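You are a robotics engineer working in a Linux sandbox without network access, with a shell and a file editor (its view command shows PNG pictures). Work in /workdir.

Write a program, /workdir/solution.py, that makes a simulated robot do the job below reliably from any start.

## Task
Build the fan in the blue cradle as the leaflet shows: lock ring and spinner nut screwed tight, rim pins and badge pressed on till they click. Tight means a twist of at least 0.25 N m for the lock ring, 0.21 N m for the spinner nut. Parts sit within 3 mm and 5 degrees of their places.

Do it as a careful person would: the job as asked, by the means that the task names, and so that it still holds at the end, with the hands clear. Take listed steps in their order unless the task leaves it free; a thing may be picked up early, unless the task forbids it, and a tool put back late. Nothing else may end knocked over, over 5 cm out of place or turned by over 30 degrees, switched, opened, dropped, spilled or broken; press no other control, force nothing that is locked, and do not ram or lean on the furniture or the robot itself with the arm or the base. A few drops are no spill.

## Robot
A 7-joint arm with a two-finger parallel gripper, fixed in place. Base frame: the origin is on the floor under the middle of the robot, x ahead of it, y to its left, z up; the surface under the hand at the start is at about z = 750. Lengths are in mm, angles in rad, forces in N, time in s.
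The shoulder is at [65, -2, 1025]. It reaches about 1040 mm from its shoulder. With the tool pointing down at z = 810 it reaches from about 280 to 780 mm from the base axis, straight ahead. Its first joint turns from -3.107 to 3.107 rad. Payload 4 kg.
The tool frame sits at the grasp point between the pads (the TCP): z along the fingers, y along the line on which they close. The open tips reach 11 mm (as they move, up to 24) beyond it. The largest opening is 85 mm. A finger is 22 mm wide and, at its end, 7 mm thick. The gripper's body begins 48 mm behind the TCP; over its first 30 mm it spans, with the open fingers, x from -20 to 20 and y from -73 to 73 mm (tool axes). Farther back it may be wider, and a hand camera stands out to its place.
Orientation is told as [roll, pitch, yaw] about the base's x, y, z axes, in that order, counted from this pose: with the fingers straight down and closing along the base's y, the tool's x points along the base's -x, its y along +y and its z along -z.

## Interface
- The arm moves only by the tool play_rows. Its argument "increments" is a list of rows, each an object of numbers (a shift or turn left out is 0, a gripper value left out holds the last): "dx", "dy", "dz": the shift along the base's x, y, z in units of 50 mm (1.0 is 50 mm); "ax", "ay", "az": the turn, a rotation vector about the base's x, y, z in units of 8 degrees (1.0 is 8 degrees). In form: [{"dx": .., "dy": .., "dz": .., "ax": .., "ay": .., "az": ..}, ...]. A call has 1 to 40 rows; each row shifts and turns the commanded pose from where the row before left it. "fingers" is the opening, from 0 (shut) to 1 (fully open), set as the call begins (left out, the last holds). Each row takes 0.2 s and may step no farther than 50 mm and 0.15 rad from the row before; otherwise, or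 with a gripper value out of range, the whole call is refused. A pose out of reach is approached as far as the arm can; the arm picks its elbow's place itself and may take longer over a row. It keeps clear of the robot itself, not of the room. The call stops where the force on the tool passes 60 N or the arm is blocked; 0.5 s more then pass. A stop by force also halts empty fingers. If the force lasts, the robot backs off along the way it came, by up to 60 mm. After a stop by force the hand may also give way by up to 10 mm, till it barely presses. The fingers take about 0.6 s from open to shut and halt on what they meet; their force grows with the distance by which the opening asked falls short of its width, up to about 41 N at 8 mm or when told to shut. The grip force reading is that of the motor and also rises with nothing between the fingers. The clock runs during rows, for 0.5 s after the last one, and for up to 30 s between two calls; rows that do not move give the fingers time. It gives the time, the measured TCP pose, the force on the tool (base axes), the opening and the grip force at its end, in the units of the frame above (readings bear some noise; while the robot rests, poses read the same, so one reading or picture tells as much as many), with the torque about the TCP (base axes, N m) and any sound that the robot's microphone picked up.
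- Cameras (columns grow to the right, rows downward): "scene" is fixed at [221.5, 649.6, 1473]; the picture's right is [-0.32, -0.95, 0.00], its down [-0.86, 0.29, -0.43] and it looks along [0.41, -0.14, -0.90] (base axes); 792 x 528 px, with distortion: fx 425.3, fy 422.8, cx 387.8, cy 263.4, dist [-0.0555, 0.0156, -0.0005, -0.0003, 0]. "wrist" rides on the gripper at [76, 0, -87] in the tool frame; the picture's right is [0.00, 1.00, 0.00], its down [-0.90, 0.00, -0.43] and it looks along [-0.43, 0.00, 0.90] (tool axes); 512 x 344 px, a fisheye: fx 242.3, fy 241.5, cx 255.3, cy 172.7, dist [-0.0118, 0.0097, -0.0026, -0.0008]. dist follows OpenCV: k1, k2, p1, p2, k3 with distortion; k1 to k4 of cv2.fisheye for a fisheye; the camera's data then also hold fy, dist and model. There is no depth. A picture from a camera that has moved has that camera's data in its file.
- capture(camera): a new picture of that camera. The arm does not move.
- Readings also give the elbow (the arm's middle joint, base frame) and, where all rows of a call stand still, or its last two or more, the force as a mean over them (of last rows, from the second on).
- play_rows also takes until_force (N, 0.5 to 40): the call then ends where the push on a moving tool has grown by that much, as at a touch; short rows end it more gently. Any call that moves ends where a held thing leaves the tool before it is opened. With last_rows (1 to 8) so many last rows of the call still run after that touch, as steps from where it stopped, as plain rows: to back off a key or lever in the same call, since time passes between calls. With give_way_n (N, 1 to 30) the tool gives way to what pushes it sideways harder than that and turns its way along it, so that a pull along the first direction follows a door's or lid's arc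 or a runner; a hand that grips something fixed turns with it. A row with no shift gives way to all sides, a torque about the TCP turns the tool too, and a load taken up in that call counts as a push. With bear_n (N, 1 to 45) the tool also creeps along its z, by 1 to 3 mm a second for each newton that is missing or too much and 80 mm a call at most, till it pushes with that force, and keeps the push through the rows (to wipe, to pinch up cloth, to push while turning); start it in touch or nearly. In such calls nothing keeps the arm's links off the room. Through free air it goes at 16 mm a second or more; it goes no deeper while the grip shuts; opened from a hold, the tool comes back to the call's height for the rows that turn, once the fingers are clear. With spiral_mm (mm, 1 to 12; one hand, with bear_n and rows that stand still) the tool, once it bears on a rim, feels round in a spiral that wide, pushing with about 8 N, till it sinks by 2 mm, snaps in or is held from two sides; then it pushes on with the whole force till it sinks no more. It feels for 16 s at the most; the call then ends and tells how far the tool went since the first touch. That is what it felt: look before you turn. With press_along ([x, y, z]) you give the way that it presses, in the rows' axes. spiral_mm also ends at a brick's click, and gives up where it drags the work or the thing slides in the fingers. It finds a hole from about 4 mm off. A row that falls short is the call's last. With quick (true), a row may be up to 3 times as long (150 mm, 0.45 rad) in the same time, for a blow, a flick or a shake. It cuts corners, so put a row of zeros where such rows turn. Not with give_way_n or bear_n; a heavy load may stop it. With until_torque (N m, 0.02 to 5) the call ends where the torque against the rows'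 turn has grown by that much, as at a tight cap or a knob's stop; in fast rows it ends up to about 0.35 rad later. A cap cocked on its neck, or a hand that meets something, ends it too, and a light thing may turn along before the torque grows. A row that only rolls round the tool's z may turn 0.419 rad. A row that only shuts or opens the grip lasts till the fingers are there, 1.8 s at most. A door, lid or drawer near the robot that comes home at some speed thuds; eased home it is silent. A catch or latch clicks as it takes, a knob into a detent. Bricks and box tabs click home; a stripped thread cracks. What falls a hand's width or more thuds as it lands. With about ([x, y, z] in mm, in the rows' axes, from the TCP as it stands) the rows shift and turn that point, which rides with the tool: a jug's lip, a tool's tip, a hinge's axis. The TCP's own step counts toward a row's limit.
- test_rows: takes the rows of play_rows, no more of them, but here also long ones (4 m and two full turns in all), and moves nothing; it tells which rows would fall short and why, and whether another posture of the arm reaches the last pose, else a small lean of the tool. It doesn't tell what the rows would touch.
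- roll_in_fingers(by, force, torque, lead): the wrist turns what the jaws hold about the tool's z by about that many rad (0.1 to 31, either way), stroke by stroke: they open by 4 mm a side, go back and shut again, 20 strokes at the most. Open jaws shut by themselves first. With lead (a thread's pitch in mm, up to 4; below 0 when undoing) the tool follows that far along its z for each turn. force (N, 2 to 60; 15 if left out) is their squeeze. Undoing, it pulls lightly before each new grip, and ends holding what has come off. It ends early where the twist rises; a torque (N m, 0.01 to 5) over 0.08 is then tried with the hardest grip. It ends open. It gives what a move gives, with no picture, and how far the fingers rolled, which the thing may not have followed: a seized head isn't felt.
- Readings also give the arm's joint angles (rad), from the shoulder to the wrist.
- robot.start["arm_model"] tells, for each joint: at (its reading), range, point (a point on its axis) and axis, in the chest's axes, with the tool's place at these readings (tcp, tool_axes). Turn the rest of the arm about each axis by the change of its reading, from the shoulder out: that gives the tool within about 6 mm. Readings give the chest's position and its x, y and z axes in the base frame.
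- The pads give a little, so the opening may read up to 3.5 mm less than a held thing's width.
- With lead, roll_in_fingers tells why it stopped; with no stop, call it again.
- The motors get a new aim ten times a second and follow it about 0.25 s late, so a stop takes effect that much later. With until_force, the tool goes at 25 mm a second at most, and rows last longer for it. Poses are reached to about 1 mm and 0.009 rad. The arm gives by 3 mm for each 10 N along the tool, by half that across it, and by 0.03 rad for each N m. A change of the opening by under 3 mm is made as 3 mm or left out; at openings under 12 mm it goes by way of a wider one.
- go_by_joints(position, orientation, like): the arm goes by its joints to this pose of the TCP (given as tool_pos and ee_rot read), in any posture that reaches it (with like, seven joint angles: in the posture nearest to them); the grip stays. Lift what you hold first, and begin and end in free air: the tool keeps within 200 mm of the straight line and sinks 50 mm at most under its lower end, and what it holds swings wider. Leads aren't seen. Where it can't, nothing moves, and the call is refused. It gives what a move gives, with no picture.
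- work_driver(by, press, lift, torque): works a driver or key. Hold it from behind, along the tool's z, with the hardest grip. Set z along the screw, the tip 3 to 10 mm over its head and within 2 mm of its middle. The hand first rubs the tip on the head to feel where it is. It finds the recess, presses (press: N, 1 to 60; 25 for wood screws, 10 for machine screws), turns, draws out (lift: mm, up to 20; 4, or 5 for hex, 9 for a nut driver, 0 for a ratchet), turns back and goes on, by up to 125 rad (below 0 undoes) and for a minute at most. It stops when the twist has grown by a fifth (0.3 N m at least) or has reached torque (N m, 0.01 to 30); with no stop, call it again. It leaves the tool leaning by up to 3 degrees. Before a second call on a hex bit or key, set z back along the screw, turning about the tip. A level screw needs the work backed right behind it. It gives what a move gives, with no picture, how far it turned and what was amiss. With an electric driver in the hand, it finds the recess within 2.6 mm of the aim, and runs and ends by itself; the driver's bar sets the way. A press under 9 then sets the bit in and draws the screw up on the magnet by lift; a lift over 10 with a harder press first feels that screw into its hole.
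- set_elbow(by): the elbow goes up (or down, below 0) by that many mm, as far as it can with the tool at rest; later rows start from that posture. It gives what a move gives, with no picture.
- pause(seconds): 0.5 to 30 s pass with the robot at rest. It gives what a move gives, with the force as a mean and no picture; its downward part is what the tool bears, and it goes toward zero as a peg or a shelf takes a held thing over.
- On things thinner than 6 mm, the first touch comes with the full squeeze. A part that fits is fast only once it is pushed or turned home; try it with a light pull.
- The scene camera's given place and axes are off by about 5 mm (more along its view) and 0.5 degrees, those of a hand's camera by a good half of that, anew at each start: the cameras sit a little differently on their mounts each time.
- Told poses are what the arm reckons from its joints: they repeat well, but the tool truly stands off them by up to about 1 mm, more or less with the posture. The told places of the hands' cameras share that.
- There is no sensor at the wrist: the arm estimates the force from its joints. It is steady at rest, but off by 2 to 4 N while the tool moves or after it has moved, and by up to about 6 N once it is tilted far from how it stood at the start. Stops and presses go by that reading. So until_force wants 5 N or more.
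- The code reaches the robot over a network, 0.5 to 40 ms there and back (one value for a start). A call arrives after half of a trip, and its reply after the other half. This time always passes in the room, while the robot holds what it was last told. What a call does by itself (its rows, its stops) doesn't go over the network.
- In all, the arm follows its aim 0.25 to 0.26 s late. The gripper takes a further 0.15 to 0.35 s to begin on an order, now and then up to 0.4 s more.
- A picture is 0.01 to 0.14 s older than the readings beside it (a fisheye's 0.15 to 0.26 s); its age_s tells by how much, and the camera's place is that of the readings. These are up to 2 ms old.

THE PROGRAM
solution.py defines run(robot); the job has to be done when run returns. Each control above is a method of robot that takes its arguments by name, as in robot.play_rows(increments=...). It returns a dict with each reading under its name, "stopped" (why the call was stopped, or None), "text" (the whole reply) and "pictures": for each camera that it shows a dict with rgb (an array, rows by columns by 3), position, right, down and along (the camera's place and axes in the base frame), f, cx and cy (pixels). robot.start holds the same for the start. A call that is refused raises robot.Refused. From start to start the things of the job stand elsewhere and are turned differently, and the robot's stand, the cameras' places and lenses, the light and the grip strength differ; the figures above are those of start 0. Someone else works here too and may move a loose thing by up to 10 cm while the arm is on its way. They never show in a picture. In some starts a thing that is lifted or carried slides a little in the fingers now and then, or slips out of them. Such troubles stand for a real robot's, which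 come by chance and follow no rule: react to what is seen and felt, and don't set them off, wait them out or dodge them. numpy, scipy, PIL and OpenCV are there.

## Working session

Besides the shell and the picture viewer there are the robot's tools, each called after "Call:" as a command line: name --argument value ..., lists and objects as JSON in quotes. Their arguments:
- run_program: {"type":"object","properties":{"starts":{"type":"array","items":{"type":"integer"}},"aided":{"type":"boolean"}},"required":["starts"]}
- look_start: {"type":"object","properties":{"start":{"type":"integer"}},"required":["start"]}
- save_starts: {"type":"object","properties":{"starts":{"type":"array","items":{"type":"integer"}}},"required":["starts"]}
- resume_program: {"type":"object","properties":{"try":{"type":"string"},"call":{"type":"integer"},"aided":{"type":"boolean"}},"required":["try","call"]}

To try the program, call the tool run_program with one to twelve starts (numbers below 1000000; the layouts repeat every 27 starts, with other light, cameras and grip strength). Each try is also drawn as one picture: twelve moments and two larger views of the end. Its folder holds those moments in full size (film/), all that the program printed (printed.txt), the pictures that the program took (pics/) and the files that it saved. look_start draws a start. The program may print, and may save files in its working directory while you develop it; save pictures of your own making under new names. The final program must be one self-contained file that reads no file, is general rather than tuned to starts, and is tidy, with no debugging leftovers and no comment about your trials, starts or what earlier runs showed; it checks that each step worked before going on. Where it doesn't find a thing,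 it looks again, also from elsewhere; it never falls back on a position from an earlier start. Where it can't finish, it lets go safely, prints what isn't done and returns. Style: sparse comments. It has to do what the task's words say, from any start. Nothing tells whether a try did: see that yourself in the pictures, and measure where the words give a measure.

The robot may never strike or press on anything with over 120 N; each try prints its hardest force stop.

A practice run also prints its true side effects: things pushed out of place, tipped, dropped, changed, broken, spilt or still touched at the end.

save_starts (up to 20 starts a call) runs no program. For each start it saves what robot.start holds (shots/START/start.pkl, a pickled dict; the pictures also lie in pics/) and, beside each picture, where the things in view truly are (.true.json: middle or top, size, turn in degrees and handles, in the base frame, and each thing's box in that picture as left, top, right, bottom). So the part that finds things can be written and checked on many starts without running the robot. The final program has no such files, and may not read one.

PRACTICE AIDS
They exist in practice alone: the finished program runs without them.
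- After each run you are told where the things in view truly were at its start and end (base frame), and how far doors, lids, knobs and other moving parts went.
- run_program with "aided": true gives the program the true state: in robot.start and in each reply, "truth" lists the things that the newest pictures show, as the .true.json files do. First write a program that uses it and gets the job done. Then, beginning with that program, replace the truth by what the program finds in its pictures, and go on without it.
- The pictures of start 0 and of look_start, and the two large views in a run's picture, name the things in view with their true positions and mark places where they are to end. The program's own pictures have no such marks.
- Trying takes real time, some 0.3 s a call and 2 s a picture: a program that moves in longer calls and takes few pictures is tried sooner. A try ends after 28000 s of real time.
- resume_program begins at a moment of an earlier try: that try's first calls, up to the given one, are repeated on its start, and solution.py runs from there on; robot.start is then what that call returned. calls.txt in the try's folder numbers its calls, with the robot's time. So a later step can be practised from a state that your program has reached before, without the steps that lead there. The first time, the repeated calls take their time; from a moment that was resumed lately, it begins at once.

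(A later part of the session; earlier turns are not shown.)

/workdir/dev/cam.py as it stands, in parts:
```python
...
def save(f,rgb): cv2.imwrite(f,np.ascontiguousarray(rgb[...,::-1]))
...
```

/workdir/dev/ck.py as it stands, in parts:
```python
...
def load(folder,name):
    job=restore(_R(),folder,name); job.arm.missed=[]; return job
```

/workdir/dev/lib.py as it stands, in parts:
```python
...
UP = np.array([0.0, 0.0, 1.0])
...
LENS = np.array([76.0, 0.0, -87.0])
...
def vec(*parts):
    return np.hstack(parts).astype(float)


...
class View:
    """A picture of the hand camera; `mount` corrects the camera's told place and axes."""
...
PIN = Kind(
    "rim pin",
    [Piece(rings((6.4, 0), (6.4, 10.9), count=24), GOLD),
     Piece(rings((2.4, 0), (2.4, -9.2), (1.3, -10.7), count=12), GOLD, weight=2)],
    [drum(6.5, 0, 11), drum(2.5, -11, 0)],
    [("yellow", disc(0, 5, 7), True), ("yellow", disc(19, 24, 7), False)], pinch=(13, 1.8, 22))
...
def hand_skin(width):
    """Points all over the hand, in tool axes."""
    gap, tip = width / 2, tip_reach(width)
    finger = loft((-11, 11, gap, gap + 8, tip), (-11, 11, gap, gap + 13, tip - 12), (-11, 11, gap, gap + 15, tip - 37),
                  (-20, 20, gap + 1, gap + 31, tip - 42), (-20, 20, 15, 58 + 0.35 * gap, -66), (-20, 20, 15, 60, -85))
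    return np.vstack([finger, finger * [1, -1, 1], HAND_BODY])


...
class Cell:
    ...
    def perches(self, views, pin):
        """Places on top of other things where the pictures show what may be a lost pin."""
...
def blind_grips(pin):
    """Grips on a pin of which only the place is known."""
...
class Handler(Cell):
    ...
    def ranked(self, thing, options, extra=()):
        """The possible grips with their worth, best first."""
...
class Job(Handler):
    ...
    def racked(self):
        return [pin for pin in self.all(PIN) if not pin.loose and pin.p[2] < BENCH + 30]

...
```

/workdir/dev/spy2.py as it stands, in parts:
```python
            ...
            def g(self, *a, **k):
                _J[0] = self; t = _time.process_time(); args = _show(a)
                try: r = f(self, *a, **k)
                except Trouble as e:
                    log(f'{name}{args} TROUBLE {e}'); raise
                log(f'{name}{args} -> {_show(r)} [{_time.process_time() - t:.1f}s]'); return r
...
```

Call:
run_program --starts '[146,147,148,149,150,151,152,153,154,155,156,157]' --aided true

```text
start 146: the program ran to its end; ended at 1485 s after 822 calls; force stops 0; side effects: none; picture: runs/074_start146/film.png
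truly, at the start (base frame, mm): fan motor middle [582.0, 419.0, 813.0], turned -174.0 degrees; dished rear guard middle [130.0, 568.0, 772.0], turned -54.0 degrees; shaft collar middle [407.0, 277.0, 755.0], turned -42.0 degrees; small impeller middle [386.0, 695.0, 761.0], turned 54.0 degrees; small front guard middle [636.0, 112.0, 782.0], turned -134.0 degrees; lock ring middle [848.0, 89.0, 757.0], turned 6.0 degrees; spinner nut middle [606.0, 339.0, 761.0], turned 108.0 degrees; centre badge middle [178.0, 767.0, 755.0], turned 23.0 degrees; rim pin middle [320.0, 402.0, 759.0], turned 167.0 degrees; rim pin middle [504.0, 529.0, 756.0], turned -174.0 degrees; rim pin middle [222.0, 410.0, 756.0], turned 16.0 degrees; rim pin middle [454.0, 229.0, 756.0], turned 43.0 degrees; rim pin middle [494.0, 444.0, 756.0], turned -58.0 degrees; rim pin middle [334.0, 167.0, 756.0], turned -155.0 degrees
truly, at the end (base frame, mm): fan motor middle [410.0, 396.0, 823.0], turned 135.0 degrees; dished rear guard middle [410.0, 396.0, 842.0], turned -108.0 degrees; small impeller middle [417.0, 395.0, 861.0], turned 30.0 degrees; small front guard middle [410.0, 396.0, 892.0], turned -108.0 degrees; lock ring middle [410.0, 396.0, 831.0], turned 51.0 degrees; spinner nut middle [410.0, 396.0, 883.0], turned 63.0 degrees; centre badge middle [410.0, 396.0, 924.0], turned -64.0 degrees; rim pin middle [298.0, 372.0, 864.0], turned 22.0 degrees; rim pin middle [486.0, 311.0, 864.0], turned -123.0 degrees; rim pin middle [375.0, 287.0, 864.0], turned -104.0 degrees; rim pin middle [333.0, 480.0, 864.0], turned 41.0 degrees; rim pin middle [444.0, 504.0, 864.0], turned 72.0 degrees; rim pin middle [521.0, 420.0, 864.0], turned 146.0 degrees; leaflet middle [720.0, 539.0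, 883.0], turned -54.0 degrees
Setback: the rear guard was not gripped.
Setback: a move with the badge broke off (stopped in row 3: the held thing left the tool).
Setback: a move with the badge broke off (stopped in row 1: the held thing left the tool).
Setback: a move with the badge broke off (stopped in row 4: the held thing left the tool).
The fan is built.

start 147: the program ran to its end; ended at 1361 s after 718 calls; force stops 0; side effects: none; picture: runs/074_start147/film.png
truly, at the start (base frame, mm): fan motor middle [358.0, 240.0, 813.0], turned 5.0 degrees; dished rear guard middle [72.0, 519.0, 772.0], turned -47.0 degrees; shaft collar middle [518.0, 341.0, 755.0], turned -114.0 degrees; small impeller middle [366.0, 680.0, 761.0], turned 50.0 degrees; small front guard middle [500.0, 131.0, 782.0], turned 46.0 degrees; lock ring middle [741.0, 260.0, 757.0], turned 133.0 degrees; spinner nut middle [732.0, 158.0, 761.0], turned -36.0 degrees; centre badge middle [47.0, 794.0, 755.0], turned 117.0 degrees; rim pin middle [241.0, 594.0, 756.0], turned -3.0 degrees; rim pin middle [270.0, 490.0, 756.0], turned 94.0 degrees; rim pin middle [440.0, 496.0, 756.0], turned -68.0 degrees; rim pin middle [348.0, 488.0, 756.0], turned -93.0 degrees; rim pin middle [405.0, 321.0, 756.0], turned 101.0 degrees; rim pin middle [290.0, 281.0, 756.0], turned 36.0 degrees
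truly, at the end (base frame, mm): dished rear guard middle [339.0, 396.0, 842.0], turned -46.0 degrees; small impeller middle [347.0, 395.0, 861.0], turned 30.0 degrees; small front guard middle [339.0, 396.0, 892.0], turned 74.0 degrees; lock ring middle [339.0, 396.0, 831.0], turned 119.0 degrees; spinner nut middle [339.0, 396.0, 883.0], turned -81.0 degrees; centre badge middle [339.0, 396.0, 924.0], turned 86.0 degrees; rim pin middle [260.0, 478.0, 864.0], turned 92.0 degrees; rim pin middle [229.0, 368.0, 864.0], turned 133.0 degrees; rim pin middle [450.0, 423.0, 864.0], turned -105.0 degrees; rim pin middle [418.0, 314.0, 864.0], turned 180.0 degrees; rim pin middle [308.0, 286.0, 865.0], turned -153.0 degrees; rim pin middle [371.0, 505.0, 864.0], turned 91.0 degrees; leaflet middle [694.0, 517.0, 883.0], turned -42.0 degrees
The fan is built.

start 148: the program ran to its end; ended at 1589 s after 831 calls; force stops 0; side effects: none; picture: runs/074_start148/film.png
truly, at the start (base frame, mm): fan motor middle [437.0, 491.0, 813.0], turned -50.0 degrees; dished rear guard middle [61.0, 546.0, 772.0], turned -48.0 degrees; shaft collar middle [643.0, 219.0, 755.0], turned -8.0 degrees; small impeller middle [336.0, 683.0, 761.0], turned -35.0 degrees; small front guard middle [534.0, 111.0, 782.0], turned -44.0 degrees; lock ring middle [561.0, 335.0, 757.0], turned 72.0 degrees; spinner nut middle [619.0, 290.0, 761.0], turned 77.0 degrees; centre badge middle [-39.0, 715.0, 755.0], turned 69.0 degrees; rim pin middle [509.0, 375.0, 756.0], turned 6.0 degrees; rim pin middle [274.0, 340.0, 756.0], turned 153.0 degrees; rim pin middle [252.0, 501.0, 756.0], turned -50.0 degrees; rim pin middle [168.0, 388.0, 756.0], turned 14.0 degrees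; rim pin middle [479.0, 404.0, 756.0], turned -114.0 degrees; rim pin middle [456.0, 296.0, 756.0], turned -46.0 degrees
truly, at the end (base frame, mm): fan motor middle [339.0, 396.0, 823.0], turned -45.0 degrees; dished rear guard middle [339.0, 396.0, 842.0], turned -107.0 degrees; small impeller middle [335.0, 390.0, 861.0], turned -90.0 degrees; small front guard middle [339.0, 396.0, 892.0], turned 13.0 degrees; lock ring middle [339.0, 396.0, 831.0], turned 38.0 degrees; spinner nut middle [339.0, 396.0, 883.0], turned 37.0 degrees; centre badge middle [-39.0, 715.0, 755.0], turned 69.0 degrees; rim pin middle [262.0, 480.0, 864.0], turned -30.0 degrees; rim pin middle [374.0, 505.0, 864.0], turned 71.0 degrees; rim pin middle [305.0, 288.0, 864.0], turned -80.0 degrees; rim pin middle [417.0, 313.0, 864.0], turned -152.0 degrees; rim pin middle [369.0, 426.0, 911.0], turned 6.0 degrees; rim pin middle [228.0, 372.0, 864.0], turned 14.0 degrees
Setback: a move with the rim pin broke off (stopped in row 24: the held thing left the tool).
Setback: no pin is at hand.
Setback: no pin is at hand.
Setback: the rim pin is not to be found.
Setback: no pin is at hand.
Setback: no pin is at hand.
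Not done: rim pin 6, badge.

start 149: the program ran to its end; ended at 1314 s after 670 calls; force stops 0; side effects: none; picture: runs/074_start149/film.png
truly, at the start (base frame, mm): fan motor middle [617.0, -374.0, 813.0], turned -163.0 degrees; dished rear guard middle [363.0, 330.0, 772.0], turned -150.0 degrees; shaft collar middle [416.0, -146.0, 755.0], turned 25.0 degrees; small impeller middle [713.0, 228.0, 761.0], turned -70.0 degrees; small front guard middle [372.0, -339.0, 782.0], turned 164.0 degrees; lock ring middle [589.0, 14.0, 757.0], turned 85.0 degrees; spinner nut middle [688.0, -468.0, 761.0], turned 126.0 degrees; centre badge middle [577.0, 452.0, 755.0], turned -130.0 degrees; rim pin middle [559.0, 148.0, 756.0], turned 138.0 degrees; rim pin middle [420.0, 139.0, 756.0], turned -175.0 degrees; rim pin middle [491.0, -154.0, 756.0], turned 102.0 degrees; rim pin middle [408.0, 63.0, 756.0], turned -106.0 degrees; rim pin middle [656.0, 16.0, 756.0], turned 179.0 degrees; rim pin middle [593.0, 97.0, 756.0], turned 14.0 degrees; leaflet middle [790.0, -163.0, 883.0], turned -92.0 degrees
truly, at the end (base frame, mm): fan motor middle [470.0, -10.0, 823.0], turned -90.0 degrees; dished rear guard middle [470.0, -10.0, 842.0], turned 149.0 degrees; small impeller middle [462.0, -10.0, 861.0], turned -142.0 degrees; small front guard middle [470.0, -10.0, 892.0], turned -151.0 degrees; lock ring middle [470.0, -10.0, 831.0], turned 46.0 degrees; spinner nut middle [470.0, -10.0, 883.0], turned 114.0 degrees; centre badge middle [470.0, -10.0, 924.0], turned -159.0 degrees; rim pin middle [467.0, -124.0, 864.0], turned -51.0 degrees; rim pin middle [370.0, -65.0, 864.0], turned 2.0 degrees; rim pin middle [567.0, -69.0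, 864.0], turned 74.0 degrees; rim pin middle [570.0, 45.0, 864.0], turned -108.0 degrees; rim pin middle [373.0, 49.0, 864.0], turned 74.0 degrees; rim pin middle [472.0, 104.0, 864.0], turned 29.0 degrees; leaflet middle [790.0, -163.0, 883.0], turned -92.0 degrees
The fan is built.

start 150: the program ran to its end; ended at 1393 s after 732 calls; force stops 0; side effects: none; picture: runs/074_start150/film.png
truly, at the start (base frame, mm): fan motor middle [583.0, 361.0, 813.0], turned 121.0 degrees; dished rear guard middle [187.0, 400.0, 772.0], turned -45.0 degrees; shaft collar middle [651.0, 226.0, 755.0], turned -93.0 degrees; small impeller middle [325.0, 659.0, 761.0], turned 179.0 degrees; small front guard middle [624.0, -17.0, 782.0], turned -39.0 degrees; lock ring middle [823.0, -133.0, 757.0], turned 52.0 degrees; spinner nut middle [482.0, 73.0, 761.0], turned 46.0 degrees; centre badge middle [393.0, 355.0, 755.0], turned -25.0 degrees; rim pin middle [353.0, 199.0, 756.0], turned 74.0 degrees; rim pin middle [482.0, 144.0, 756.0], turned 3.0 degrees; rim pin middle [428.0, 125.0, 756.0], turned -155.0 degrees; rim pin middle [536.0, 127.0, 756.0], turned -31.0 degrees; rim pin middle [355.0, 63.0, 756.0], turned -170.0 degrees; rim pin middle [317.0, 251.0, 756.0], turned 167.0 degrees
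truly, at the end (base frame, mm): fan motor middle [480.0, 255.0, 823.0], turned 135.0 degrees; dished rear guard middle [480.0, 255.0, 842.0], turned -108.0 degrees; small impeller middle [473.0, 256.0, 861.0], turned -151.0 degrees; small front guard middle [481.0, 254.0, 892.0], turned 12.0 degrees; lock ring middle [480.0, 255.0, 831.0], turned 65.0 degrees; spinner nut middle [480.0, 255.0, 883.0], turned 92.0 degrees; centre badge middle [481.0, 254.0, 924.0], turned -56.0 degrees; rim pin middle [592.0, 279.0, 864.0], turned 131.0 degrees; rim pin middle [404.0, 339.0, 864.0], turned -155.0 degrees; rim pin middle [515.0, 363.0, 864.0], turned 107.0 degrees; rim pin middle [557.0, 170.0, 864.0], turned 164.0 degrees; rim pin middle [369.0, 231.0, 865.0], turned 33.0 degrees; rim pin middle [446.0, 146.0, 864.0], turned -15.0 degrees; leaflet middle [738.0, 432.0, 883.0], turned -49.0 degrees
The fan is built.

start 151: the program ran to its end; ended at 1324 s after 698 calls; force stops 0; side effects: none; picture: runs/074_start151/film.png
truly, at the start (base frame, mm): fan motor middle [403.0, 262.0, 813.0], turned 86.0 degrees; dished rear guard middle [58.0, 539.0, 772.0], turned -41.0 degrees; shaft collar middle [652.0, 348.0, 755.0], turned -125.0 degrees; small impeller middle [266.0, 658.0, 761.0], turned -30.0 degrees; small front guard middle [539.0, 45.0, 782.0], turned -7.0 degrees; lock ring middle [689.0, 245.0, 757.0], turned -143.0 degrees; spinner nut middle [789.0, 265.0, 761.0], turned -101.0 degrees; centre badge middle [143.0, 806.0, 755.0], turned -15.0 degrees; rim pin middle [355.0, 144.0, 756.0], turned -115.0 degrees; rim pin middle [415.0, 506.0, 756.0], turned 162.0 degrees; rim pin middle [318.0, 293.0, 756.0], turned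 90.0 degrees; rim pin middle [316.0, 172.0, 756.0], turned 109.0 degrees; rim pin middle [261.0, 378.0, 759.0], turned -133.0 degrees; rim pin middle [257.0, 325.0, 756.0], turned -142.0 degrees
truly, at the end (base frame, mm): dished rear guard middle [339.0, 396.0, 842.0], turned -107.0 degrees; small impeller middle [342.0, 389.0, 861.0], turned -29.0 degrees; small front guard middle [339.0, 396.0, 892.0], turned 74.0 degrees; lock ring middle [339.0, 396.0, 831.0], turned -177.0 degrees; centre badge middle [339.0, 396.0, 924.0], turned -45.0 degrees; rim pin middle [418.0, 313.0, 864.0], turned 169.0 degrees; rim pin middle [228.0, 370.0, 864.0], turned -42.0 degrees; rim pin middle [307.0, 287.0, 864.0], turned 40.0 degrees; rim pin middle [450.0, 423.0, 864.0], turned 119.0 degrees; rim pin middle [261.0, 479.0, 864.0], turned 89.0 degrees; rim pin middle [372.0, 505.0, 864.0], turned -88.0 degrees; leaflet middle [669.0, 553.0, 883.0], turned -45.0 degrees
The fan is built.

start 152: the program ran to its end; ended at 1459 s after 759 calls; force stops 0; side effects: none; picture: runs/074_start152/film.png
truly, at the start (base frame, mm): fan motor middle [668.0, 304.0, 813.0], turned -144.0 degrees; dished rear guard middle [32.0, 646.0, 772.0], turned -46.0 degrees; shaft collar middle [473.0, 472.0, 755.0], turned -97.0 degrees; small impeller middle [305.0, 708.0, 761.0], turned 152.0 degrees; small front guard middle [391.0, 234.0, 782.0], turned 147.0 degrees; lock ring middle [562.0, 65.0, 757.0], turned -8.0 degrees; spinner nut middle [435.0, 536.0, 761.0], turned 176.0 degrees; centre badge middle [126.0, 818.0, 755.0], turned -34.0 degrees; rim pin middle [350.0, 481.0, 756.0], turned 45.0 degrees; rim pin middle [237.0, 594.0, 756.0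], turned -63.0 degrees; rim pin middle [236.0, 361.0, 756.0], turned 119.0 degrees; rim pin middle [106.0, 337.0, 756.0], turned 41.0 degrees; rim pin middle [211.0, 560.0, 756.0], turned -35.0 degrees; rim pin middle [177.0, 515.0, 756.0], turned -68.0 degrees
truly, at the end (base frame, mm): dished rear guard middle [268.0, 467.0, 842.0], turned 15.0 degrees; small impeller middle [262.0, 472.0, 861.0], turned 179.0 degrees; small front guard middle [268.0, 467.0, 892.0], turned -165.0 degrees; lock ring middle [268.0, 467.0, 831.0], turned 38.0 degrees; spinner nut middle [268.0, 467.0, 883.0], turned -170.0 degrees; centre badge middle [268.0, 467.0, 924.0], turned -33.0 degrees; rim pin middle [349.0, 386.0, 864.0], turned -135.0 degrees; rim pin middle [188.0, 547.0, 864.0], turned 56.0 degrees; rim pin middle [379.0, 496.0, 864.0], turned -90.0 degrees; rim pin middle [298.0, 577.0, 864.0], turned 120.0 degrees; rim pin middle [158.0, 437.0, 864.0], turned -59.0 degrees; rim pin middle [239.0, 356.0, 864.0], turned -11.0 degrees; leaflet middle [622.0, 560.0, 883.0], turned -46.0 degrees
The fan is built.

start 153: the program ran to its end; ended at 1382 s after 749 calls; force stops 0; side effects: none; picture: runs/074_start153/film.png
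truly, at the start (base frame, mm): fan motor middle [623.0, 265.0, 813.0], turned -68.0 degrees; dished rear guard middle [245.0, 362.0, 772.0], turned 73.0 degrees; shaft collar middle [915.0, -47.0, 755.0], turned 60.0 degrees; small impeller middle [450.0, 547.0, 761.0], turned 48.0 degrees; small front guard middle [612.0, 26.0, 782.0], turned -41.0 degrees; lock ring middle [820.0, -105.0, 757.0], turned -13.0 degrees; spinner nut middle [611.0, 381.0, 761.0], turned 130.0 degrees; centre badge middle [162.0, 631.0, 755.0], turned -71.0 degrees; rim pin middle [475.0, 147.0, 756.0], turned -66.0 degrees; rim pin middle [403.0, 145.0, 756.0], turned -137.0 degrees; rim pin middle [424.0, 186.0, 756.0], turned 58.0 degrees; rim pin middle [562.0, 404.0, 756.0], turned -64.0 degrees; rim pin middle [690.0, 284.0, 756.0], turned -136.0 degrees; rim pin middle [502.0, 399.0, 756.0], turned -17.0 degrees
truly, at the end (base frame, mm): fan motor middle [480.0, 255.0, 823.0], turned -45.0 degrees; dished rear guard middle [480.0, 255.0, 842.0], turned 72.0 degrees; small impeller middle [488.0, 254.0, 861.0], turned 30.0 degrees; small front guard middle [480.0, 254.0, 892.0], turned 12.0 degrees; lock ring middle [480.0, 255.0, 831.0], turned 37.0 degrees; spinner nut middle [480.0, 255.0, 883.0], turned 117.0 degrees; centre badge middle [480.0, 254.0, 924.0], turned -41.0 degrees; rim pin middle [557.0, 170.0, 864.0], turned 149.0 degrees; rim pin middle [516.0, 363.0, 864.0], turned 55.0 degrees; rim pin middle [404.0, 339.0, 864.0], turned -18.0 degrees; rim pin middle [592.0, 278.0, 864.0], turned 89.0 degrees; rim pin middle [445.0, 146.0, 864.0], turned -121.0 degrees; rim pin middle [369.0, 231.0, 864.0], turned 74.0 degrees; leaflet middle [800.0, 419.0, 883.0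], turned -45.0 degrees
Setback: the motor was not gripped.
The fan is built.

start 154: the program ran to its end; ended at 1335 s after 705 calls; force stops 0; side effects: none; picture: runs/074_start154/film.png
truly, at the start (base frame, mm): fan motor middle [602.0, 263.0, 813.0], turned 102.0 degrees; dished rear guard middle [-22.0, 625.0, 772.0], turned -44.0 degrees; shaft collar middle [246.0, 334.0, 755.0], turned 41.0 degrees; small impeller middle [227.0, 762.0, 761.0], turned -36.0 degrees; small front guard middle [431.0, 170.0, 782.0], turned -44.0 degrees; lock ring middle [588.0, 373.0, 757.0], turned -129.0 degrees; spinner nut middle [433.0, 380.0, 761.0], turned 115.0 degrees; centre badge middle [48.0, 809.0, 755.0], turned -45.0 degrees; rim pin middle [155.0, 405.0, 756.0], turned 128.0 degrees; rim pin middle [363.0, 387.0, 756.0], turned 52.0 degrees; rim pin middle [213.0, 238.0, 756.0], turned -123.0 degrees; rim pin middle [189.0, 370.0, 756.0], turned -5.0 degrees; rim pin middle [334.0, 319.0, 756.0], turned -39.0 degrees; rim pin middle [341.0, 537.0, 756.0], turned 2.0 degrees
truly, at the end (base frame, mm): dished rear guard middle [268.0, 467.0, 842.0], turned -46.0 degrees; small impeller middle [267.0, 459.0, 861.0], turned -60.0 degrees; small front guard middle [269.0, 466.0, 892.0], turned 14.0 degrees; lock ring middle [268.0, 467.0, 831.0], turned -114.0 degrees; centre badge middle [269.0, 466.0, 924.0], turned -75.0 degrees; rim pin middle [237.0, 357.0, 865.0], turned 12.0 degrees; rim pin middle [299.0, 577.0, 864.0], turned 89.0 degrees; rim pin middle [189.0, 549.0, 864.0], turned 90.0 degrees; rim pin middle [158.0, 439.0, 864.0], turned -31.0 degrees; rim pin middle [379.0, 495.0, 864.0], turned -120.0 degrees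; rim pin middle [348.0, 385.0, 864.0], turned -90.0 degrees; leaflet middle [560.0, 658.0, 883.0], turned -47.0 degrees
The fan is built.

start 155: the program ran to its end; ended at 1391 s after 732 calls; force stops 0; side effects: none; picture: runs/074_start155/film.png
truly, at the start (base frame, mm): fan motor middle [563.0, 432.0, 813.0], turned -174.0 degrees; dished rear guard middle [171.0, 566.0, 772.0], turned 138.0 degrees; shaft collar middle [485.0, 350.0, 755.0], turned 46.0 degrees; small impeller middle [397.0, 754.0, 761.0], turned 105.0 degrees; small front guard middle [565.0, 184.0, 782.0], turned -42.0 degrees; lock ring middle [821.0, 248.0, 757.0], turned 104.0 degrees; spinner nut middle [665.0, 340.0, 761.0], turned 49.0 degrees; centre badge middle [129.0, 773.0, 755.0], turned -175.0 degrees; rim pin middle [360.0, 393.0, 756.0], turned -38.0 degrees; rim pin middle [408.0, 341.0, 756.0], turned -67.0 degrees; rim pin middle [346.0, 601.0, 756.0], turned 137.0 degrees; rim pin middle [503.0, 390.0, 756.0], turned 24.0 degrees; rim pin middle [396.0, 229.0, 756.0], turned -137.0 degrees; rim pin middle [333.0, 417.0, 756.0], turned 52.0 degrees
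truly, at the end (base frame, mm): dished rear guard middle [410.0, 467.0, 842.0], turned 134.0 degrees; small impeller middle [403.0, 462.0, 861.0], turned -111.0 degrees; small front guard middle [410.0, 467.0, 892.0], turned 14.0 degrees; lock ring middle [410.0, 467.0, 831.0], turned 121.0 degrees; centre badge middle [410.0, 467.0, 924.0], turned -174.0 degrees; rim pin middle [379.0, 357.0, 864.0], turned 153.0 degrees; rim pin middle [441.0, 576.0, 864.0], turned 92.0 degrees; rim pin middle [300.0, 438.0, 864.0], turned -119.0 degrees; rim pin middle [330.0, 548.0, 864.0], turned 76.0 degrees; rim pin middle [520.0, 495.0, 864.0], turned -59.0 degrees; rim pin middle [490.0, 385.0, 864.0], turned -134.0 degrees; leaflet middle [721.0, 555.0, 883.0], turned -53.0 degrees
The fan is built.

start 156: the program ran to its end; ended at 1453 s after 787 calls; force stops 0; side effects: none; picture: runs/074_start156/film.png
truly, at the start (base frame, mm): fan motor middle [298.0, 346.0, 813.0], turned 19.0 degrees; dished rear guard middle [117.0, 551.0, 772.0], turned -43.0 degrees; shaft collar middle [904.0, 226.0, 755.0], turned 165.0 degrees; small impeller middle [386.0, 646.0, 761.0], turned -51.0 degrees; small front guard middle [616.0, 38.0, 782.0], turned 89.0 degrees; lock ring middle [518.0, 516.0, 757.0], turned 34.0 degrees; spinner nut middle [456.0, 245.0, 761.0], turned 122.0 degrees; centre badge middle [402.0, 825.0, 755.0], turned -35.0 degrees; rim pin middle [562.0, 411.0, 756.0], turned 82.0 degrees; rim pin middle [469.0, 357.0, 760.0], turned -46.0 degrees; rim pin middle [416.0, 215.0, 756.0], turned -61.0 degrees; rim pin middle [172.0, 354.0, 756.0], turned 83.0 degrees; rim pin middle [258.0, 428.0, 756.0], turned -21.0 degrees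; rim pin middle [453.0, 182.0, 756.0], turned -54.0 degrees
truly, at the end (base frame, mm): fan motor middle [410.0, 396.0, 823.0], turned -46.0 degrees; dished rear guard middle [410.0, 396.0, 842.0], turned -106.0 degrees; small impeller middle [412.0, 389.0, 861.0], turned -31.0 degrees; small front guard middle [410.0, 397.0, 892.0], turned 134.0 degrees; lock ring middle [410.0, 396.0, 831.0], turned -4.0 degrees; spinner nut middle [410.0, 396.0, 883.0], turned 107.0 degrees; centre badge middle [410.0, 397.0, 924.0], turned -64.0 degrees; rim pin middle [378.0, 286.0, 865.0], turned -1.0 degrees; rim pin middle [299.0, 368.0, 864.0], turned -30.0 degrees; rim pin middle [489.0, 314.0, 864.0], turned 140.0 degrees; rim pin middle [330.0, 478.0, 864.0], turned 133.0 degrees; rim pin middle [520.0, 424.0, 864.0], turned 61.0 degrees; rim pin middle [441.0, 506.0, 864.0], turned 150.0 degrees; leaflet middle [738.0, 521.0, 883.0], turned -42.0 degrees
Setback: a pose was not reached.
The fan is built.

start 157: the program ran to its end; ended at 1463 s after 797 calls; force stops 0; side effects: none; picture: runs/074_start157/film.png
truly, at the start (base frame, mm): fan motor middle [649.0, -174.0, 813.0], turned 150.0 degrees; dished rear guard middle [376.0, 535.0, 772.0], turned 178.0 degrees; shaft collar middle [601.0, -83.0, 755.0], turned -55.0 degrees; small impeller middle [687.0, 438.0, 761.0], turned -177.0 degrees; small front guard middle [395.0, -126.0, 782.0], turned 173.0 degrees; lock ring middle [584.0, 83.0, 757.0], turned -18.0 degrees; spinner nut middle [664.0, 149.0, 761.0], turned 138.0 degrees; centre badge middle [680.0, 585.0, 755.0], turned 111.0 degrees; rim pin middle [482.0, 356.0, 756.0], turned -19.0 degrees; rim pin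 middle [552.0, 332.0, 756.0], turned -17.0 degrees; rim pin middle [493.0, 91.0, 756.0], turned 60.0 degrees; rim pin middle [362.0, 120.0, 756.0], turned 88.0 degrees; rim pin middle [351.0, 305.0, 756.0], turned 89.0 degrees; rim pin middle [551.0, 160.0, 756.0], turned -158.0 degrees
truly, at the end (base frame, mm): dished rear guard middle [470.0, 190.0, 842.0], turned 148.0 degrees; small impeller middle [471.0, 198.0, 861.0], turned 119.0 degrees; small front guard middle [470.0, 190.0, 892.0], turned -152.0 degrees; lock ring middle [470.0, 190.0, 831.0], turned -2.0 degrees; spinner nut middle [470.0, 190.0, 883.0], turned -85.0 degrees; centre badge middle [470.0, 190.0, 924.0], turned 81.0 degrees; rim pin middle [567.0, 130.0, 864.0], turned -49.0 degrees; rim pin middle [467.0, 76.0, 864.0], turned -118.0 degrees; rim pin middle [370.0, 136.0, 864.0], turned -18.0 degrees; rim pin middle [373.0, 250.0, 864.0], turned 63.0 degrees; rim pin middle [571.0, 244.0, 864.0], turned -89.0 degrees; rim pin middle [474.0, 304.0, 864.0], turned 85.0 degrees; leaflet middle [806.0, 74.0, 883.0], turned -88.0 degrees
Setback: the spinner nut did not go on.
The fan is built.
```

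```bash
cd /workdir && for d in runs/074_start14[679] runs/074_start15[037]; do echo $d; grep -E "YAWS (screw_on|fit_front|fit_pin6|fit_badge|fit_rear)" $d/log.txt | sed -E "s/[{}',]//g; s/\.0//g" | cut -c8-120; done | head -44
```

```text
runs/074_start146
 fit_rear_guard motorf: 136
 fit_rear_guard motorf: 135 guardd: -107
 screw_onlockring motorf: 136 guardd: -106 ringl: 52
 screw_onspinnernut motorf: 135 guardd: -108 impellers: 31 ringl: 51 nuts: 63
 fit_front_guard motorf: 135 guardd: -108 impellers: 31 ringl: 51 nuts: 64
 fit_pin6 motorf: 135 guardd: -108 impellers: 30 ringl: 51 nuts: 63
 fit_badge motorf: 135 guardd: -108 impellers: 30 ringl: 51 nuts: 63
 fit_badge motorf: 135 guardd: -108 impellers: 30 ringl: 51 nuts: 63
 fit_badge motorf: 135 guardd: -108 impellers: 30 ringl: 51 nuts: 63
 fit_badge motorf: 135 guardd: -108 impellers: 30 ringl: 51 nuts: 63
runs/074_start147
 fit_rear_guard motorf: -45 guardd: -44
 screw_onlockring motorf: -44 guardd: -45 ringl: 120
 screw_onspinnernut motorf: -44 guardd: -45 impellers: 32 ringl: 120 nuts: -80
 fit_front_guard motorf: -44 guardd: -45 impellers: 32 ringl: 120 nuts: -80
 fit_pin6 motorf: -45 guardd: -46 impellers: 30 ringl: 119 nuts: -81
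 fit_badge motorf: -45 guardd: -46 impellers: 30 ringl: 119 nuts: -81
runs/074_start149
 fit_rear_guard motorf: -89 guardd: 151
 screw_onlockring motorf: -89 guardd: 150 ringl: 47
 screw_onspinnernut motorf: -90 guardd: 148 impellers: -143 ringl: 45 nuts: 114
 fit_front_guard motorf: -90 guardd: 148 impellers: -143 ringl: 45 nuts: 113
 fit_pin6 motorf: -90 guardd: 149 impellers: -142 ringl: 46 nuts: 114
 fit_badge motorf: -90 guardd: 149 impellers: -142 ringl: 46 nuts: 114
runs/074_start150
 fit_rear_guard motorf: 135 guardd: -106
 screw_onlockring motorf: 136 guardd: -107 ringl: 66
 screw_onspinnernut motorf: 136 guardd: -107 impellers: -150 ringl: 66 nuts: 93
 fit_front_guard motorf: 136 guardd: -107 impellers: -150 ringl: 66 nuts: 93
 fit_pin6 motorf: 135 guardd: -108 impellers: -151 ringl: 65 nuts: 92
 fit_badge motorf: 135 guardd: -108 impellers: -151 ringl: 65 nuts: 92
runs/074_start153
 fit_rear_guard motorf: -45 guardd: 75
 screw_onlockring motorf: -44 guardd: 73 ringl: 38
 screw_onspinnernut motorf: -44 guardd: 73 impellers: 31 ringl: 38 nuts: 118
 fit_front_guard motorf: -44 guardd: 73 impellers: 31 ringl: 38 nuts: 118
 fit_pin6 motorf: -45 guardd: 72 impellers: 30 ringl: 37 nuts: 117
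 fit_badge motorf: -45 guardd: 72 impellers: 30 ringl: 37 nuts: 117
runs/074_start157
 fit_rear_guard motorf: 90 guardd: 151
 screw_onlockring motorf: 91 guardd: 149 ringl: -1
 screw_onspinnernut motorf: 90 guardd: 148 impellers: 120 ringl: -2
 screw_onspinnernut motorf: 91 guardd: 150 impellers: 120 ringl: -1 nuts: -83
```

```bash
cd /workdir && f=runs/074_start148/log.txt; s=$(grep -n "left the tool" $f | head -1 | cut -d: -f1); sed -n "$((s-3)),\$p" $f | grep -v -E "^  #|^plan|YAWS|PRESS|^press|^  fit|^lower" | cut -c1-170 | head -50; grep -n checkpoint $f | tail -6; ls runs/074_start148/pics | tail -3
```

```text
fit_pin() TROUBLE a move with the rim pin broke off (stopped in row 24: the held thing left the tool)
search(rim pin 1 rim pin@[ 29.1 -29.4 207.7]y-102t0) -> () [0.4s]
rescue(rim pin@[ 29.1 -29.4 207.7]y-102t0 ()) -> False [0.0s]
search(rim pin 1 rim pin@[ 29.1 -29.4 207.7]y-102t0) -> () [0.1s]
rescue(rim pin@[ 29.1 -29.4 207.7]y-102t0 ()) -> False [0.3s]
search(rim pin 1 rim pin@[ 29.1 -29.4 207.7]y-102t0) -> () [0.4s]
rescue(rim pin@[ 29.1 -29.4 207.7]y-102t0 ()) -> False [0.0s]
search(rim pin 1 rim pin@[ 29.1 -29.4 207.7]y-102t0) -> () [0.1s]
rescue(rim pin@[ 29.1 -29.4 207.7]y-102t0 ()) -> False [0.1s]
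seek(rim pin@[ 29.1 -29.4 207.7]y-102t0) TROUBLE the rim pin is not to be found
recover() -> None [2.1s]
>> STEP fit_pin6 t 1339.5
search(rim pin 1) -> () [0.3s]
search(rim pin 1) -> () [0.1s]
search(rim pin 1) -> () [0.1s]
fit_pin() TROUBLE no pin is at hand
recover() -> None [0.0s]
>> STEP fit_pin6 t 1385.0
search(rim pin 1) -> () [0.3s]
search(rim pin 1) -> () [0.1s]
search(rim pin 1) -> () [0.1s]
fit_pin() TROUBLE no pin is at hand
recover() -> None [0.0s]
>> STEP fit_pin6 t 1427.9
search(rim pin 1) -> (rim pin@[-141.  -605.4    6.5]y64t90) [0.3s]
  seen rim pin@[-143.3 -605.5    6.5]y61t90 q0.26 moved [-1.89 -1.63]
search(rim pin 1 rim pin@[-141.  -605.4    6.5]y64t90) -> () [0.0s]
rescue(rim pin@[-141.  -605.4    6.5]y64t90 ()) -> False [0.0s]
search(rim pin 1 rim pin@[-141.  -605.4    6.5]y64t90) -> () [0.1s]
rescue(rim pin@[-141.  -605.4    6.5]y64t90 ()) -> False [0.2s]
search(rim pin 1 rim pin@[-141.  -605.4    6.5]y64t90) -> () [0.4s]
rescue(rim pin@[-141.  -605.4    6.5]y64t90 ()) -> False [0.0s]
search(rim pin 1 rim pin@[-141.  -605.4    6.5]y64t90) -> () [0.1s]
rescue(rim pin@[-141.  -605.4    6.5]y64t90 ()) -> False [0.1s]
seek(rim pin@[-141.  -605.4    6.5]y64t90) TROUBLE the rim pin is not to be found
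rack_pin(rim pin@[-141.  -605.4    6.5]y64t90) TROUBLE the rim pin is not to be found
recover() -> None [0.0s]
fit_pin() TROUBLE no pin is at hand
recover() -> None [0.0s]
>> STEP fit_pin6 t 1539.2
search(rim pin 1) -> () [0.4s]
search(rim pin 1) -> () [0.1s]
search(rim pin 1) -> () [0.1s]
fit_pin() TROUBLE no pin is at hand
recover() -> None [0.0s]
   END fan motor [-1.5  0.2 73. ] -45.0 0
   END dished rear guard [-1.5  0.2 92. ] -107.0 0
   END shaft collar [-0.8 -0.5 95. ] -10.0 0
   END small impeller [ -8.5  -1.2 111. ] -90.0 0
   END small front guard [ -1.5   0.2 142. ] 13.0 0
588:== checkpoint fit_front_guard call 464 t=1056.5
629:== checkpoint fit_pin1 call 495 t=1096.5
666:== checkpoint fit_pin2 call 522 t=1130.6
703:== checkpoint fit_pin3 call 549 t=1163.3
743:== checkpoint fit_pin4 call 579 t=1199.8
780:== checkpoint fit_pin5 call 606 t=1230.6
885_wrist.png
889_wrist.json
889_wrist.png
```

```bash
cd /workdir && f=runs/074_start148/log.txt; s=$(grep -n "left the tool" $f | head -1 | cut -d: -f1); sed -n "$((s)),$((s+12))p" $f | cut -c1-150; ls runs/074_start148/pics | grep png | awk -F_ '$1>640 && $1<700' | tr '\n' ' '; cat dev/ck.py; grep -n "def specks" -A16 src/c_view.py; grep END $f | tail -7
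```

```text
  #616 play32  t1254.0 p[383.6, 400.8, 984.0] f[2.3, 1.4, 0.0] m[-0.2, 0.18, 0.0] q[1.0, 0.5, 0.1] w0.0 g32.7 stopped in row 24: the held thing left t
fit_pin() TROUBLE a move with the rim pin broke off (stopped in row 24: the held thing left the tool)
  #618 play1 {'fingers': 0.16} t1256.1 p[383.5, 400.5, 983.9] f[2.19, 1.51, 0.08] m[-0.26, 0.13, 0.0] q[1.0, 0.5, 0.1] w14.0 g0.1 
  #619 play1 {'fingers': 0.26} t1257.2 p[383.5, 400.5, 983.9] f[2.2, 1.52, 0.06] m[-0.25, 0.14, 0.0] q[1.0, 0.5, 0.1] w22.0 g0.0 
  #620 play1  t1258.0 p[383.5, 400.6, 983.9] f[2.19, 1.52, 0.04] m[-0.25, 0.12, 0.0] q[1.0, 0.5, 0.1] w22.0 g0.1 
  #621 play5 {'until_force': 12} t1259.5 p[383.6, 400.4, 1004.5] f[1.5, 1.9, -0.7] m[-0.17, 0.11, 0.04] q[1.0, 0.5, 0.1] w22.0 g0.0 
  #622 play1 {'fingers': 1.0} t1261.2 p[383.5, 400.4, 1004.2] f[1.5, 1.85, -0.58] m[-0.19, 0.11, 0.05] q[1.0, 0.5, 0.1] w85.2 g0.0 
  #623 play9  t1264.3 p[289.3, 412.9, 962.0] f[0.8, 0.2, 0.1] m[0.0, 0.09, -0.1] q[1.4, 0.4, 0.3] w85.2 g0.0 
  #626 play15  t1269.0 p[418.3, 332.9, 950.9] f[-0.4, 0.4, -0.1] m[-0.15, -0.1, 0.16] q[0.4, 0.4, -0.2] w85.2 g0.1 
search(rim pin 1 rim pin@[ 29.1 -29.4 207.7]y-102t0) -> () [0.4s]
rescue(rim pin@[ 29.1 -29.4 207.7]y-102t0 ()) -> False [0.0s]
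  #629 play15  t1274.0 p[69.8, 621.6, 1039.1] f[-1.2, 0.8, -0.6] m[-0.21, -0.21, -0.02] q[1.7, 0.6, -0.0] w85.2 g0.1 
  #632 play9  t1277.4 p[317.6, 374.0, 1039.6] f[-0.1, 0.3, 0.8] m[-0.22, 0.08, 0.02] q[1.0, 0.1, 0.0] w85.2 g0.0 
643_wrist.png 664_wrist.png 679_wrist.png 682_wrist.png 685_wrist.png 688_wrist.png 691_wrist.png 694_wrist.png 697_wrist.png import sys,glob,os,time
os.chdir('/tmp')
exec(''.join(open(f).read() for f in sorted(glob.glob('/workdir/src/*.py'))))
exec(open('/workdir/dev/dbg.py').read())
class _R:
    start={}; Refused=RuntimeError
def load(folder,name):
    job=restore(_R(),folder,name); job.arm.missed=[]; return job
134:    def specks(self, colour):
135-        """The patches of a colour, each as its line of sight and its solid angle."""
136-        _, _, stats, centres = cv2.connectedComponentsWithStats(np.uint8(self.colour(colour) * self.clear > 0.25))
137-        flat = (centres[1:] - self.centre) / self.focal
138-        theta = (norm(flat) / self.bend(norm(flat)))[:, None]
139-        rays = np.hstack([unit(flat) * np.sin(theta), np.cos(theta)]) @ self.axes
140-        return zip(rays, stats[1:, cv2.CC_STAT_AREA] / self.focal.prod())
141-
142-    def colour(self, name):
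143-        """How much each pixel looks like the named colour, from 0 to 1."""
144-        if self.colours is None:
145-            r, g, b = np.moveaxis(cv2.GaussianBlur(self.rgb, (0, 0), 0.6), -1, 0)
146-            green, blue, warm = (g - r) / (g + r + 8), (b - g) / (b + g + 8), (r - b) / (r + b + 8)
147-            plain = ramp(green, 0.26, 0.14) * ramp(warm, 0.3, 0.18) * ramp(blue, 0.14, 0.08)
148-            self.colours = dict(
149-                bench=ramp(green, 0.16, 0.3) * ramp(blue, 0.11, 0.05) * ramp(warm, 0, -0.15) * ramp(g, 25, 45),
150-                blue=ramp(blue, 0.07, 0.13) * ramp(b, 35, 55) * ramp(warm, -0.12, -0.22),
   END centre badge [-42.8 493.1   5. ] 69.0 0
   END rim pin [  3.6 114.  114. ] -30.0 0
   END rim pin [100.4  52.4 114. ] 71.0 0
   END rim pin [-101.9  -52.   114. ] -80.0 2
   END rim pin [  -5.1 -113.6  114. ] -152.0 0
   END rim pin [ 41.    0.2 161. ] 6.0 89
   END rim pin [-96.9  61.8 114. ] 14.0 0
```

```bash
cd /workdir && ls runs/074_start148/pics | grep png | awk -F_ '$1>600 && $1<720' | tr '\n' ' '; python - <<'E'
from PIL import Image
import glob
fs=[f'/workdir/runs/074_start148/pics/{n}_wrist.png' for n in (679,682,685,688)]
im=Image.new('RGB',(1024,688))
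for i,f in enumerate(fs): im.paste(Image.open(f),(i%2*512,i//2*344))
im.save('/workdir/view/w148.png')
E
cat runs/074_start148/pics/679_wrist.json | head -c 600; grep -n "class View" -A30 src/c_view.py
```

```text
604_wrist.png 611_wrist.png 635_wrist.png 643_wrist.png 664_wrist.png 679_wrist.png 682_wrist.png 685_wrist.png 688_wrist.png 691_wrist.png 694_wrist.png 697_wrist.png 700_wrist.png 703_wrist.png 706_wrist.png 709_wrist.png 712_wrist.png 716_wrist.png 719_wrist.png {"position": [344.2, 428.8, 1061.9], "right": [0.2824, -0.9593, -0.0039], "down": [-0.9327, -0.2754, 0.2331], "along": [-0.2246, -0.0622, -0.9724], "f": 242.3, "cx": 255.3, "cy": 172.7, "fy": 241.5, "dist": [-0.0118, 0.0097, -0.0026, -0.0008], "model": "fisheye", "age_s": 0.207}50:class View:
51-    """A picture of the hand camera; `mount` corrects the camera's told place and axes."""
52-
53-    def __init__(self, picture, mount, p, R, width):
54-        self.rgb = self.balanced(picture["rgb"].astype(np.float32))
55-        u, _, v = np.linalg.svd(np.array([picture[k] for k in ("right", "down", "along")], float))
56-        self.told = vec(picture["position"]), u @ v
57-        self.focal = vec(picture["f"], picture["fy"])
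58-        self.centre = vec(picture["cx"], picture["cy"])
59-        self.dist = vec(picture["dist"])
60-        self.p, self.R, self.width = p, R, width
61-        self.remount(mount)
62-        self.clear = self.unhidden()
63-        self.colours = None
64-
65-    @staticmethod
66-    def balanced(rgb):
67-        """Scales the channels so that the green bench always looks the same."""
68-        r, g, b = np.moveaxis(cv2.blur(rgb, (5, 5)), -1, 0)
69-        bench = (g > 1.6 * r) & (g > 40) & (b > 0.65 * g) & (b < 1.17 * g)
70-        if bench.sum() < 2000:
71-            return rgb
72-        bench &= g >= np.percentile(g[bench], 30)
73-        return rgb * np.float32([57, 135, 125] / np.median(rgb[bench], axis=0))
74-
75-    def remount(self, mount):
76-        eye, axes = self.told
77-        self.eye, self.axes = eye + mount[:3] @ axes, turn(mount[3:]) @ axes
78-
79-    def unhidden(self):
80-        rows, columns = self.rgb.shape[:2]
```

View /workdir/view/w148.png

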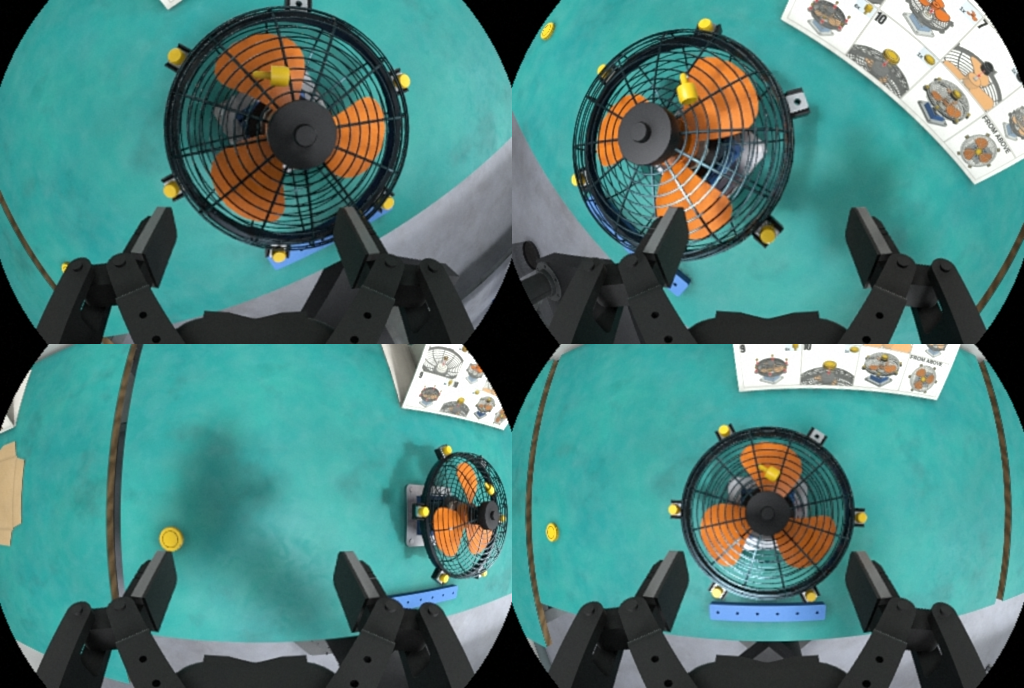

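```bash
cd /workdir && grep -n -E "^(FRONT_GUARD|REAR_GUARD|PIN|IMPELLER|HOLLOW|FALLEN|FAN) =" -A7 src/d_parts.py | cut -c1-170 | head -70; grep -n "class Kind" -A22 src/d_parts.py; grep -n "def distance" -A14 src/d_parts.py
```

```text
47:REAR_GUARD = Kind(
48-    "rear guard",
49-    [Piece(rings((36, 0), (36, 4)), BLACK, solid=False),
50-     Piece(rings((18.2, 1.7), count=6), (-0.3, 1, 0.8), solid=False, weight=2),
51-     Piece(rings((105.7, 31.5), (105.7, 39.7), count=72), BLACK),
52-     *sixfold(block((105, 121.8), (-10.6, 10.6), (31.5, 43.5)), BLACK, weight=2)],
53-    [drum(60, 0, 12), drum(100, 10, 32), drum(122, 31, 41)],
54-    [("dark", disc(101, 105, 36), True), ("dark", disc(22, 34, 4), True), ("dark", disc(0, 12, 4), False),
--
71:IMPELLER = Kind(
72-    "impeller",
73-    [Piece(rings((20.9, 21.8)), RUST, solid=False), Piece(rings((4.2, 21.8)), HOLE, solid=False, weight=3),
74-     *[Piece(BLADE @ spin(2 * i * SIXTH).T, RUST, solid=False, keep=lambda p, n: norm(p[:, :2]) > 44, weight=0.2)
75-       for i in range(3)]],
76-    [drum(90, 0, 22)],
77-    [("orange", disc(8, 19, 22), True), ("orange", around(patch((50, 78), (-16, 38), 12), 3), True),
78-     ("orange", around(patch((50, 78), (-9, 9), 12) @ spin(-71 * DEG), 3), False)], 120, (41.5, 12.5, 50))
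--
82:FRONT_GUARD = Kind(
83-    "front guard",
84-    [Piece(rings((21.8, 42), (21.8, 57.3)), BLACK), Piece(rings((6.5, 57), (6.5, 64), count=12), None),
85-     Piece(rings((105.3, 0), (105.3, 8), count=72), BLACK, solid=False, keep=lambda p, n: p[:, 2] < 1, weight=0.3),
86-     *sixfold(block((108, 122), (-7.5, 7.5), (4,)), (1, 0, 0), solid=False, weight=2,
87-              keep=lambda p, n: norm(p[:, :2]) > 111),
88-     *sixfold(rings((2.65, 4), count=16) + vec(LUG_CIRCLE, 0, 0), (-1, 0, 0), solid=False, weight=2)],
89-    [drum(122, 0, 4), drum(105.5, 0, 20), drum(92, 20, 36), drum(66, 36, 44), drum(22, 42, 64)],
--
92:PIN = Kind(
93-    "rim pin",
94-    [Piece(rings((6.4, 0), (6.4, 10.9), count=24), GOLD),
95-     Piece(rings((2.4, 0), (2.4, -9.2), (1.3, -10.7), count=12), GOLD, weight=2)],
96-    [drum(6.5, 0, 11), drum(2.5, -11, 0)],
97-    [("yellow", disc(0, 5, 7), True), ("yellow", disc(19, 24, 7), False)], pinch=(13, 1.8, 22))
98-BADGE = Kind(
99-    "badge",
--
105:HOLLOW = IMPELLER, REAR_GUARD, FRONT_GUARD
106-# The outline of a small part on its side, and the hole that shows when it is upside down.
107:FALLEN = {RING: RING.pieces[:1], COLLAR: [Piece(rings((8.75, 0), (8.75, 10)), GOLD)],
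108-          NUT: [NUT.pieces[0], Piece(rings((4.2, 0)), HOLE, solid=False, weight=2)],
109-          BADGE: [BADGE.pieces[0], Piece(rings((7, 0)), HOLE, solid=False, weight=2)]}
110-SIDE_MARKS = {MOTOR: [("dark", rounded(24, 21, 5, (4, 30)), True)],
111-              REAR_GUARD: [("dark", disc(126, 131, 36), False)], FRONT_GUARD: [("dark", disc(126, 131, 4), False)]}
112-
113-RACK_AT = vec(-170, 0, 0)
114-RACK_HOLES = [vec(0, 34 * (i - 2.5), 16) for i in range(6)]
--
132:FAN = Kind("fan", [], [drum(60, 0, 82), drum(124, 80, 130), drum(92, 130, 146), drum(66, 146, 180)])
133-
134-
135-class Thing:
136-    def __init__(self, kind, p, R):
137-        self.kind, self.p, self.R = kind, p, R
138-        self.loose = kind in PARTS
139-
20:class Kind:
21-    """A sort of thing.
22-
23-    pieces: its outlines; bulk: rounded prisms that hold it; marks: its colours as seen from above;
24-    period: the turn after which it looks the same, if it is not round; pinch: width, height and opening.
25-    """
26-
27-    def __init__(self, name, pieces, bulk, marks=(), period=0, pinch=(0, 0, 0)):
28-        self.name, self.pieces, self.bulk, self.marks = name, pieces, np.array(bulk, float), marks
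29-        self.turns = np.arange(0, max(period, 1), 4) * DEG
30-        self.width, self.level, self.opening = pinch
31-        self.radius = np.hypot(*(self.bulk[:, :2] - self.bulk[:, 2:3]).T).max() + self.bulk[:, 2].max()
32-        self.height, self.length = self.bulk[:, 4].max(), np.ptp(self.bulk[:, 3:])
33-        self.middle = self.bulk[0, 3:].mean()
34-        self.skin = np.vstack([rounded(x, y, r, np.linspace(low, high, int(high - low) // 25 + 2))
35-                               for x, y, r, low, high in bulk])
36-
37-
38-MOTOR = Kind(
39-    "motor",
40-    [Piece(rounded(27.8, 24.8, 7.8, (0, 60)), (0.6, -1, -0.5)),
41-     Piece(rings((18.3, 60), (18.3, 63.2), count=6), (1, 1, 1), solid=False, keep=lambda p, n: p[:, 2] < 62),
42-     Piece(rings((13.6, 63), (13.6, 79)), (1, 1, 1), solid=False, keep=lambda p, n: p[:, 2] > 70, weight=0.4),
165:    def distance(self, points):
166-        local = ((points - self.p) @ self.R)[:, None]
167-        half, radius, (low, high) = self.kind.bulk[:, :2], self.kind.bulk[:, 2], self.kind.bulk[:, 3:].T
168-        q = np.abs(local[..., :2]) - half + radius[:, None]
169-        aside = norm(np.maximum(q, 0)) + np.minimum(q.max(-1), 0) - radius
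170-        above = np.maximum(low - local[..., 2], local[..., 2] - high)
171-        return (np.hypot(np.maximum(aside, 0), np.maximum(above, 0)) + np.minimum(np.maximum(aside, above), 0)).min(1)
172-
173-
174-def resting(kind, spot, yaw, tilt=0.0):
175-    """The pose of a thing on the bench with its middle over `spot` and its foot tipped toward `yaw`."""
176-    R = spin(yaw) @ turn([0, -tilt, 0])
177-    return vec((spot - kind.middle * R[:, 2])[:2], BENCH - (kind.skin @ R[2]).min()), R
178-
179-
```

```bash
cd /workdir && cat > dev/t148.py <<'E'
exec(open('/workdir/dev/ck.py').read())
import json
from PIL import Image
job=load('074_start148','fit_pin5')
def view(n):
    d=json.load(open(f'/workdir/runs/074_start148/pics/{n}_wrist.json')); d['rgb']=np.array(Image.open(f'/workdir/runs/074_start148/pics/{n}_wrist.png').convert('RGB'))
    A=np.array([d['right'],d['down'],d['along']]); T=np.array([[0,1,0],[-.9,0,-.43],[-.43,0,.9]]); u,_,v=np.linalg.svd(A.T@T); R=u@v
    return View(d,job.mount,vec(d['position'])-R@LENS,R,85)
vs=[view(679),view(682)]
pin=job.racked()[0]
print('perches',list(job.perches(vs,pin)))
true=vec(369,426,911); print('room',job.room(true[None],[pin]))
room=job.room; job.room=lambda *a,**k:5
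for place in job.perches(vs,pin):
    print(place, room(place[None],[pin]))
job.room=room
pin.p,pin.R,pin.loose=place-PIN.middle*UP,np.eye(3),False
print(len(job.ranked(pin,blind_grips(pin))), [round(job.room(hand_skin(32)@g.R.T+g.p,[pin]),1) for g in blind_grips(pin)])
E
python dev/t148.py
```

```text
perches []
room 6.837289880555765Traceback (most recent call last):
  File "/workdir/dev/t148.py", line 17, in <module>
    pin.p,pin.R,pin.loose=place-PIN.middle*UP,np.eye(3),False
                          ^^^^^
NameError: name 'place' is not defined. Did you mean: 'slice'?
```

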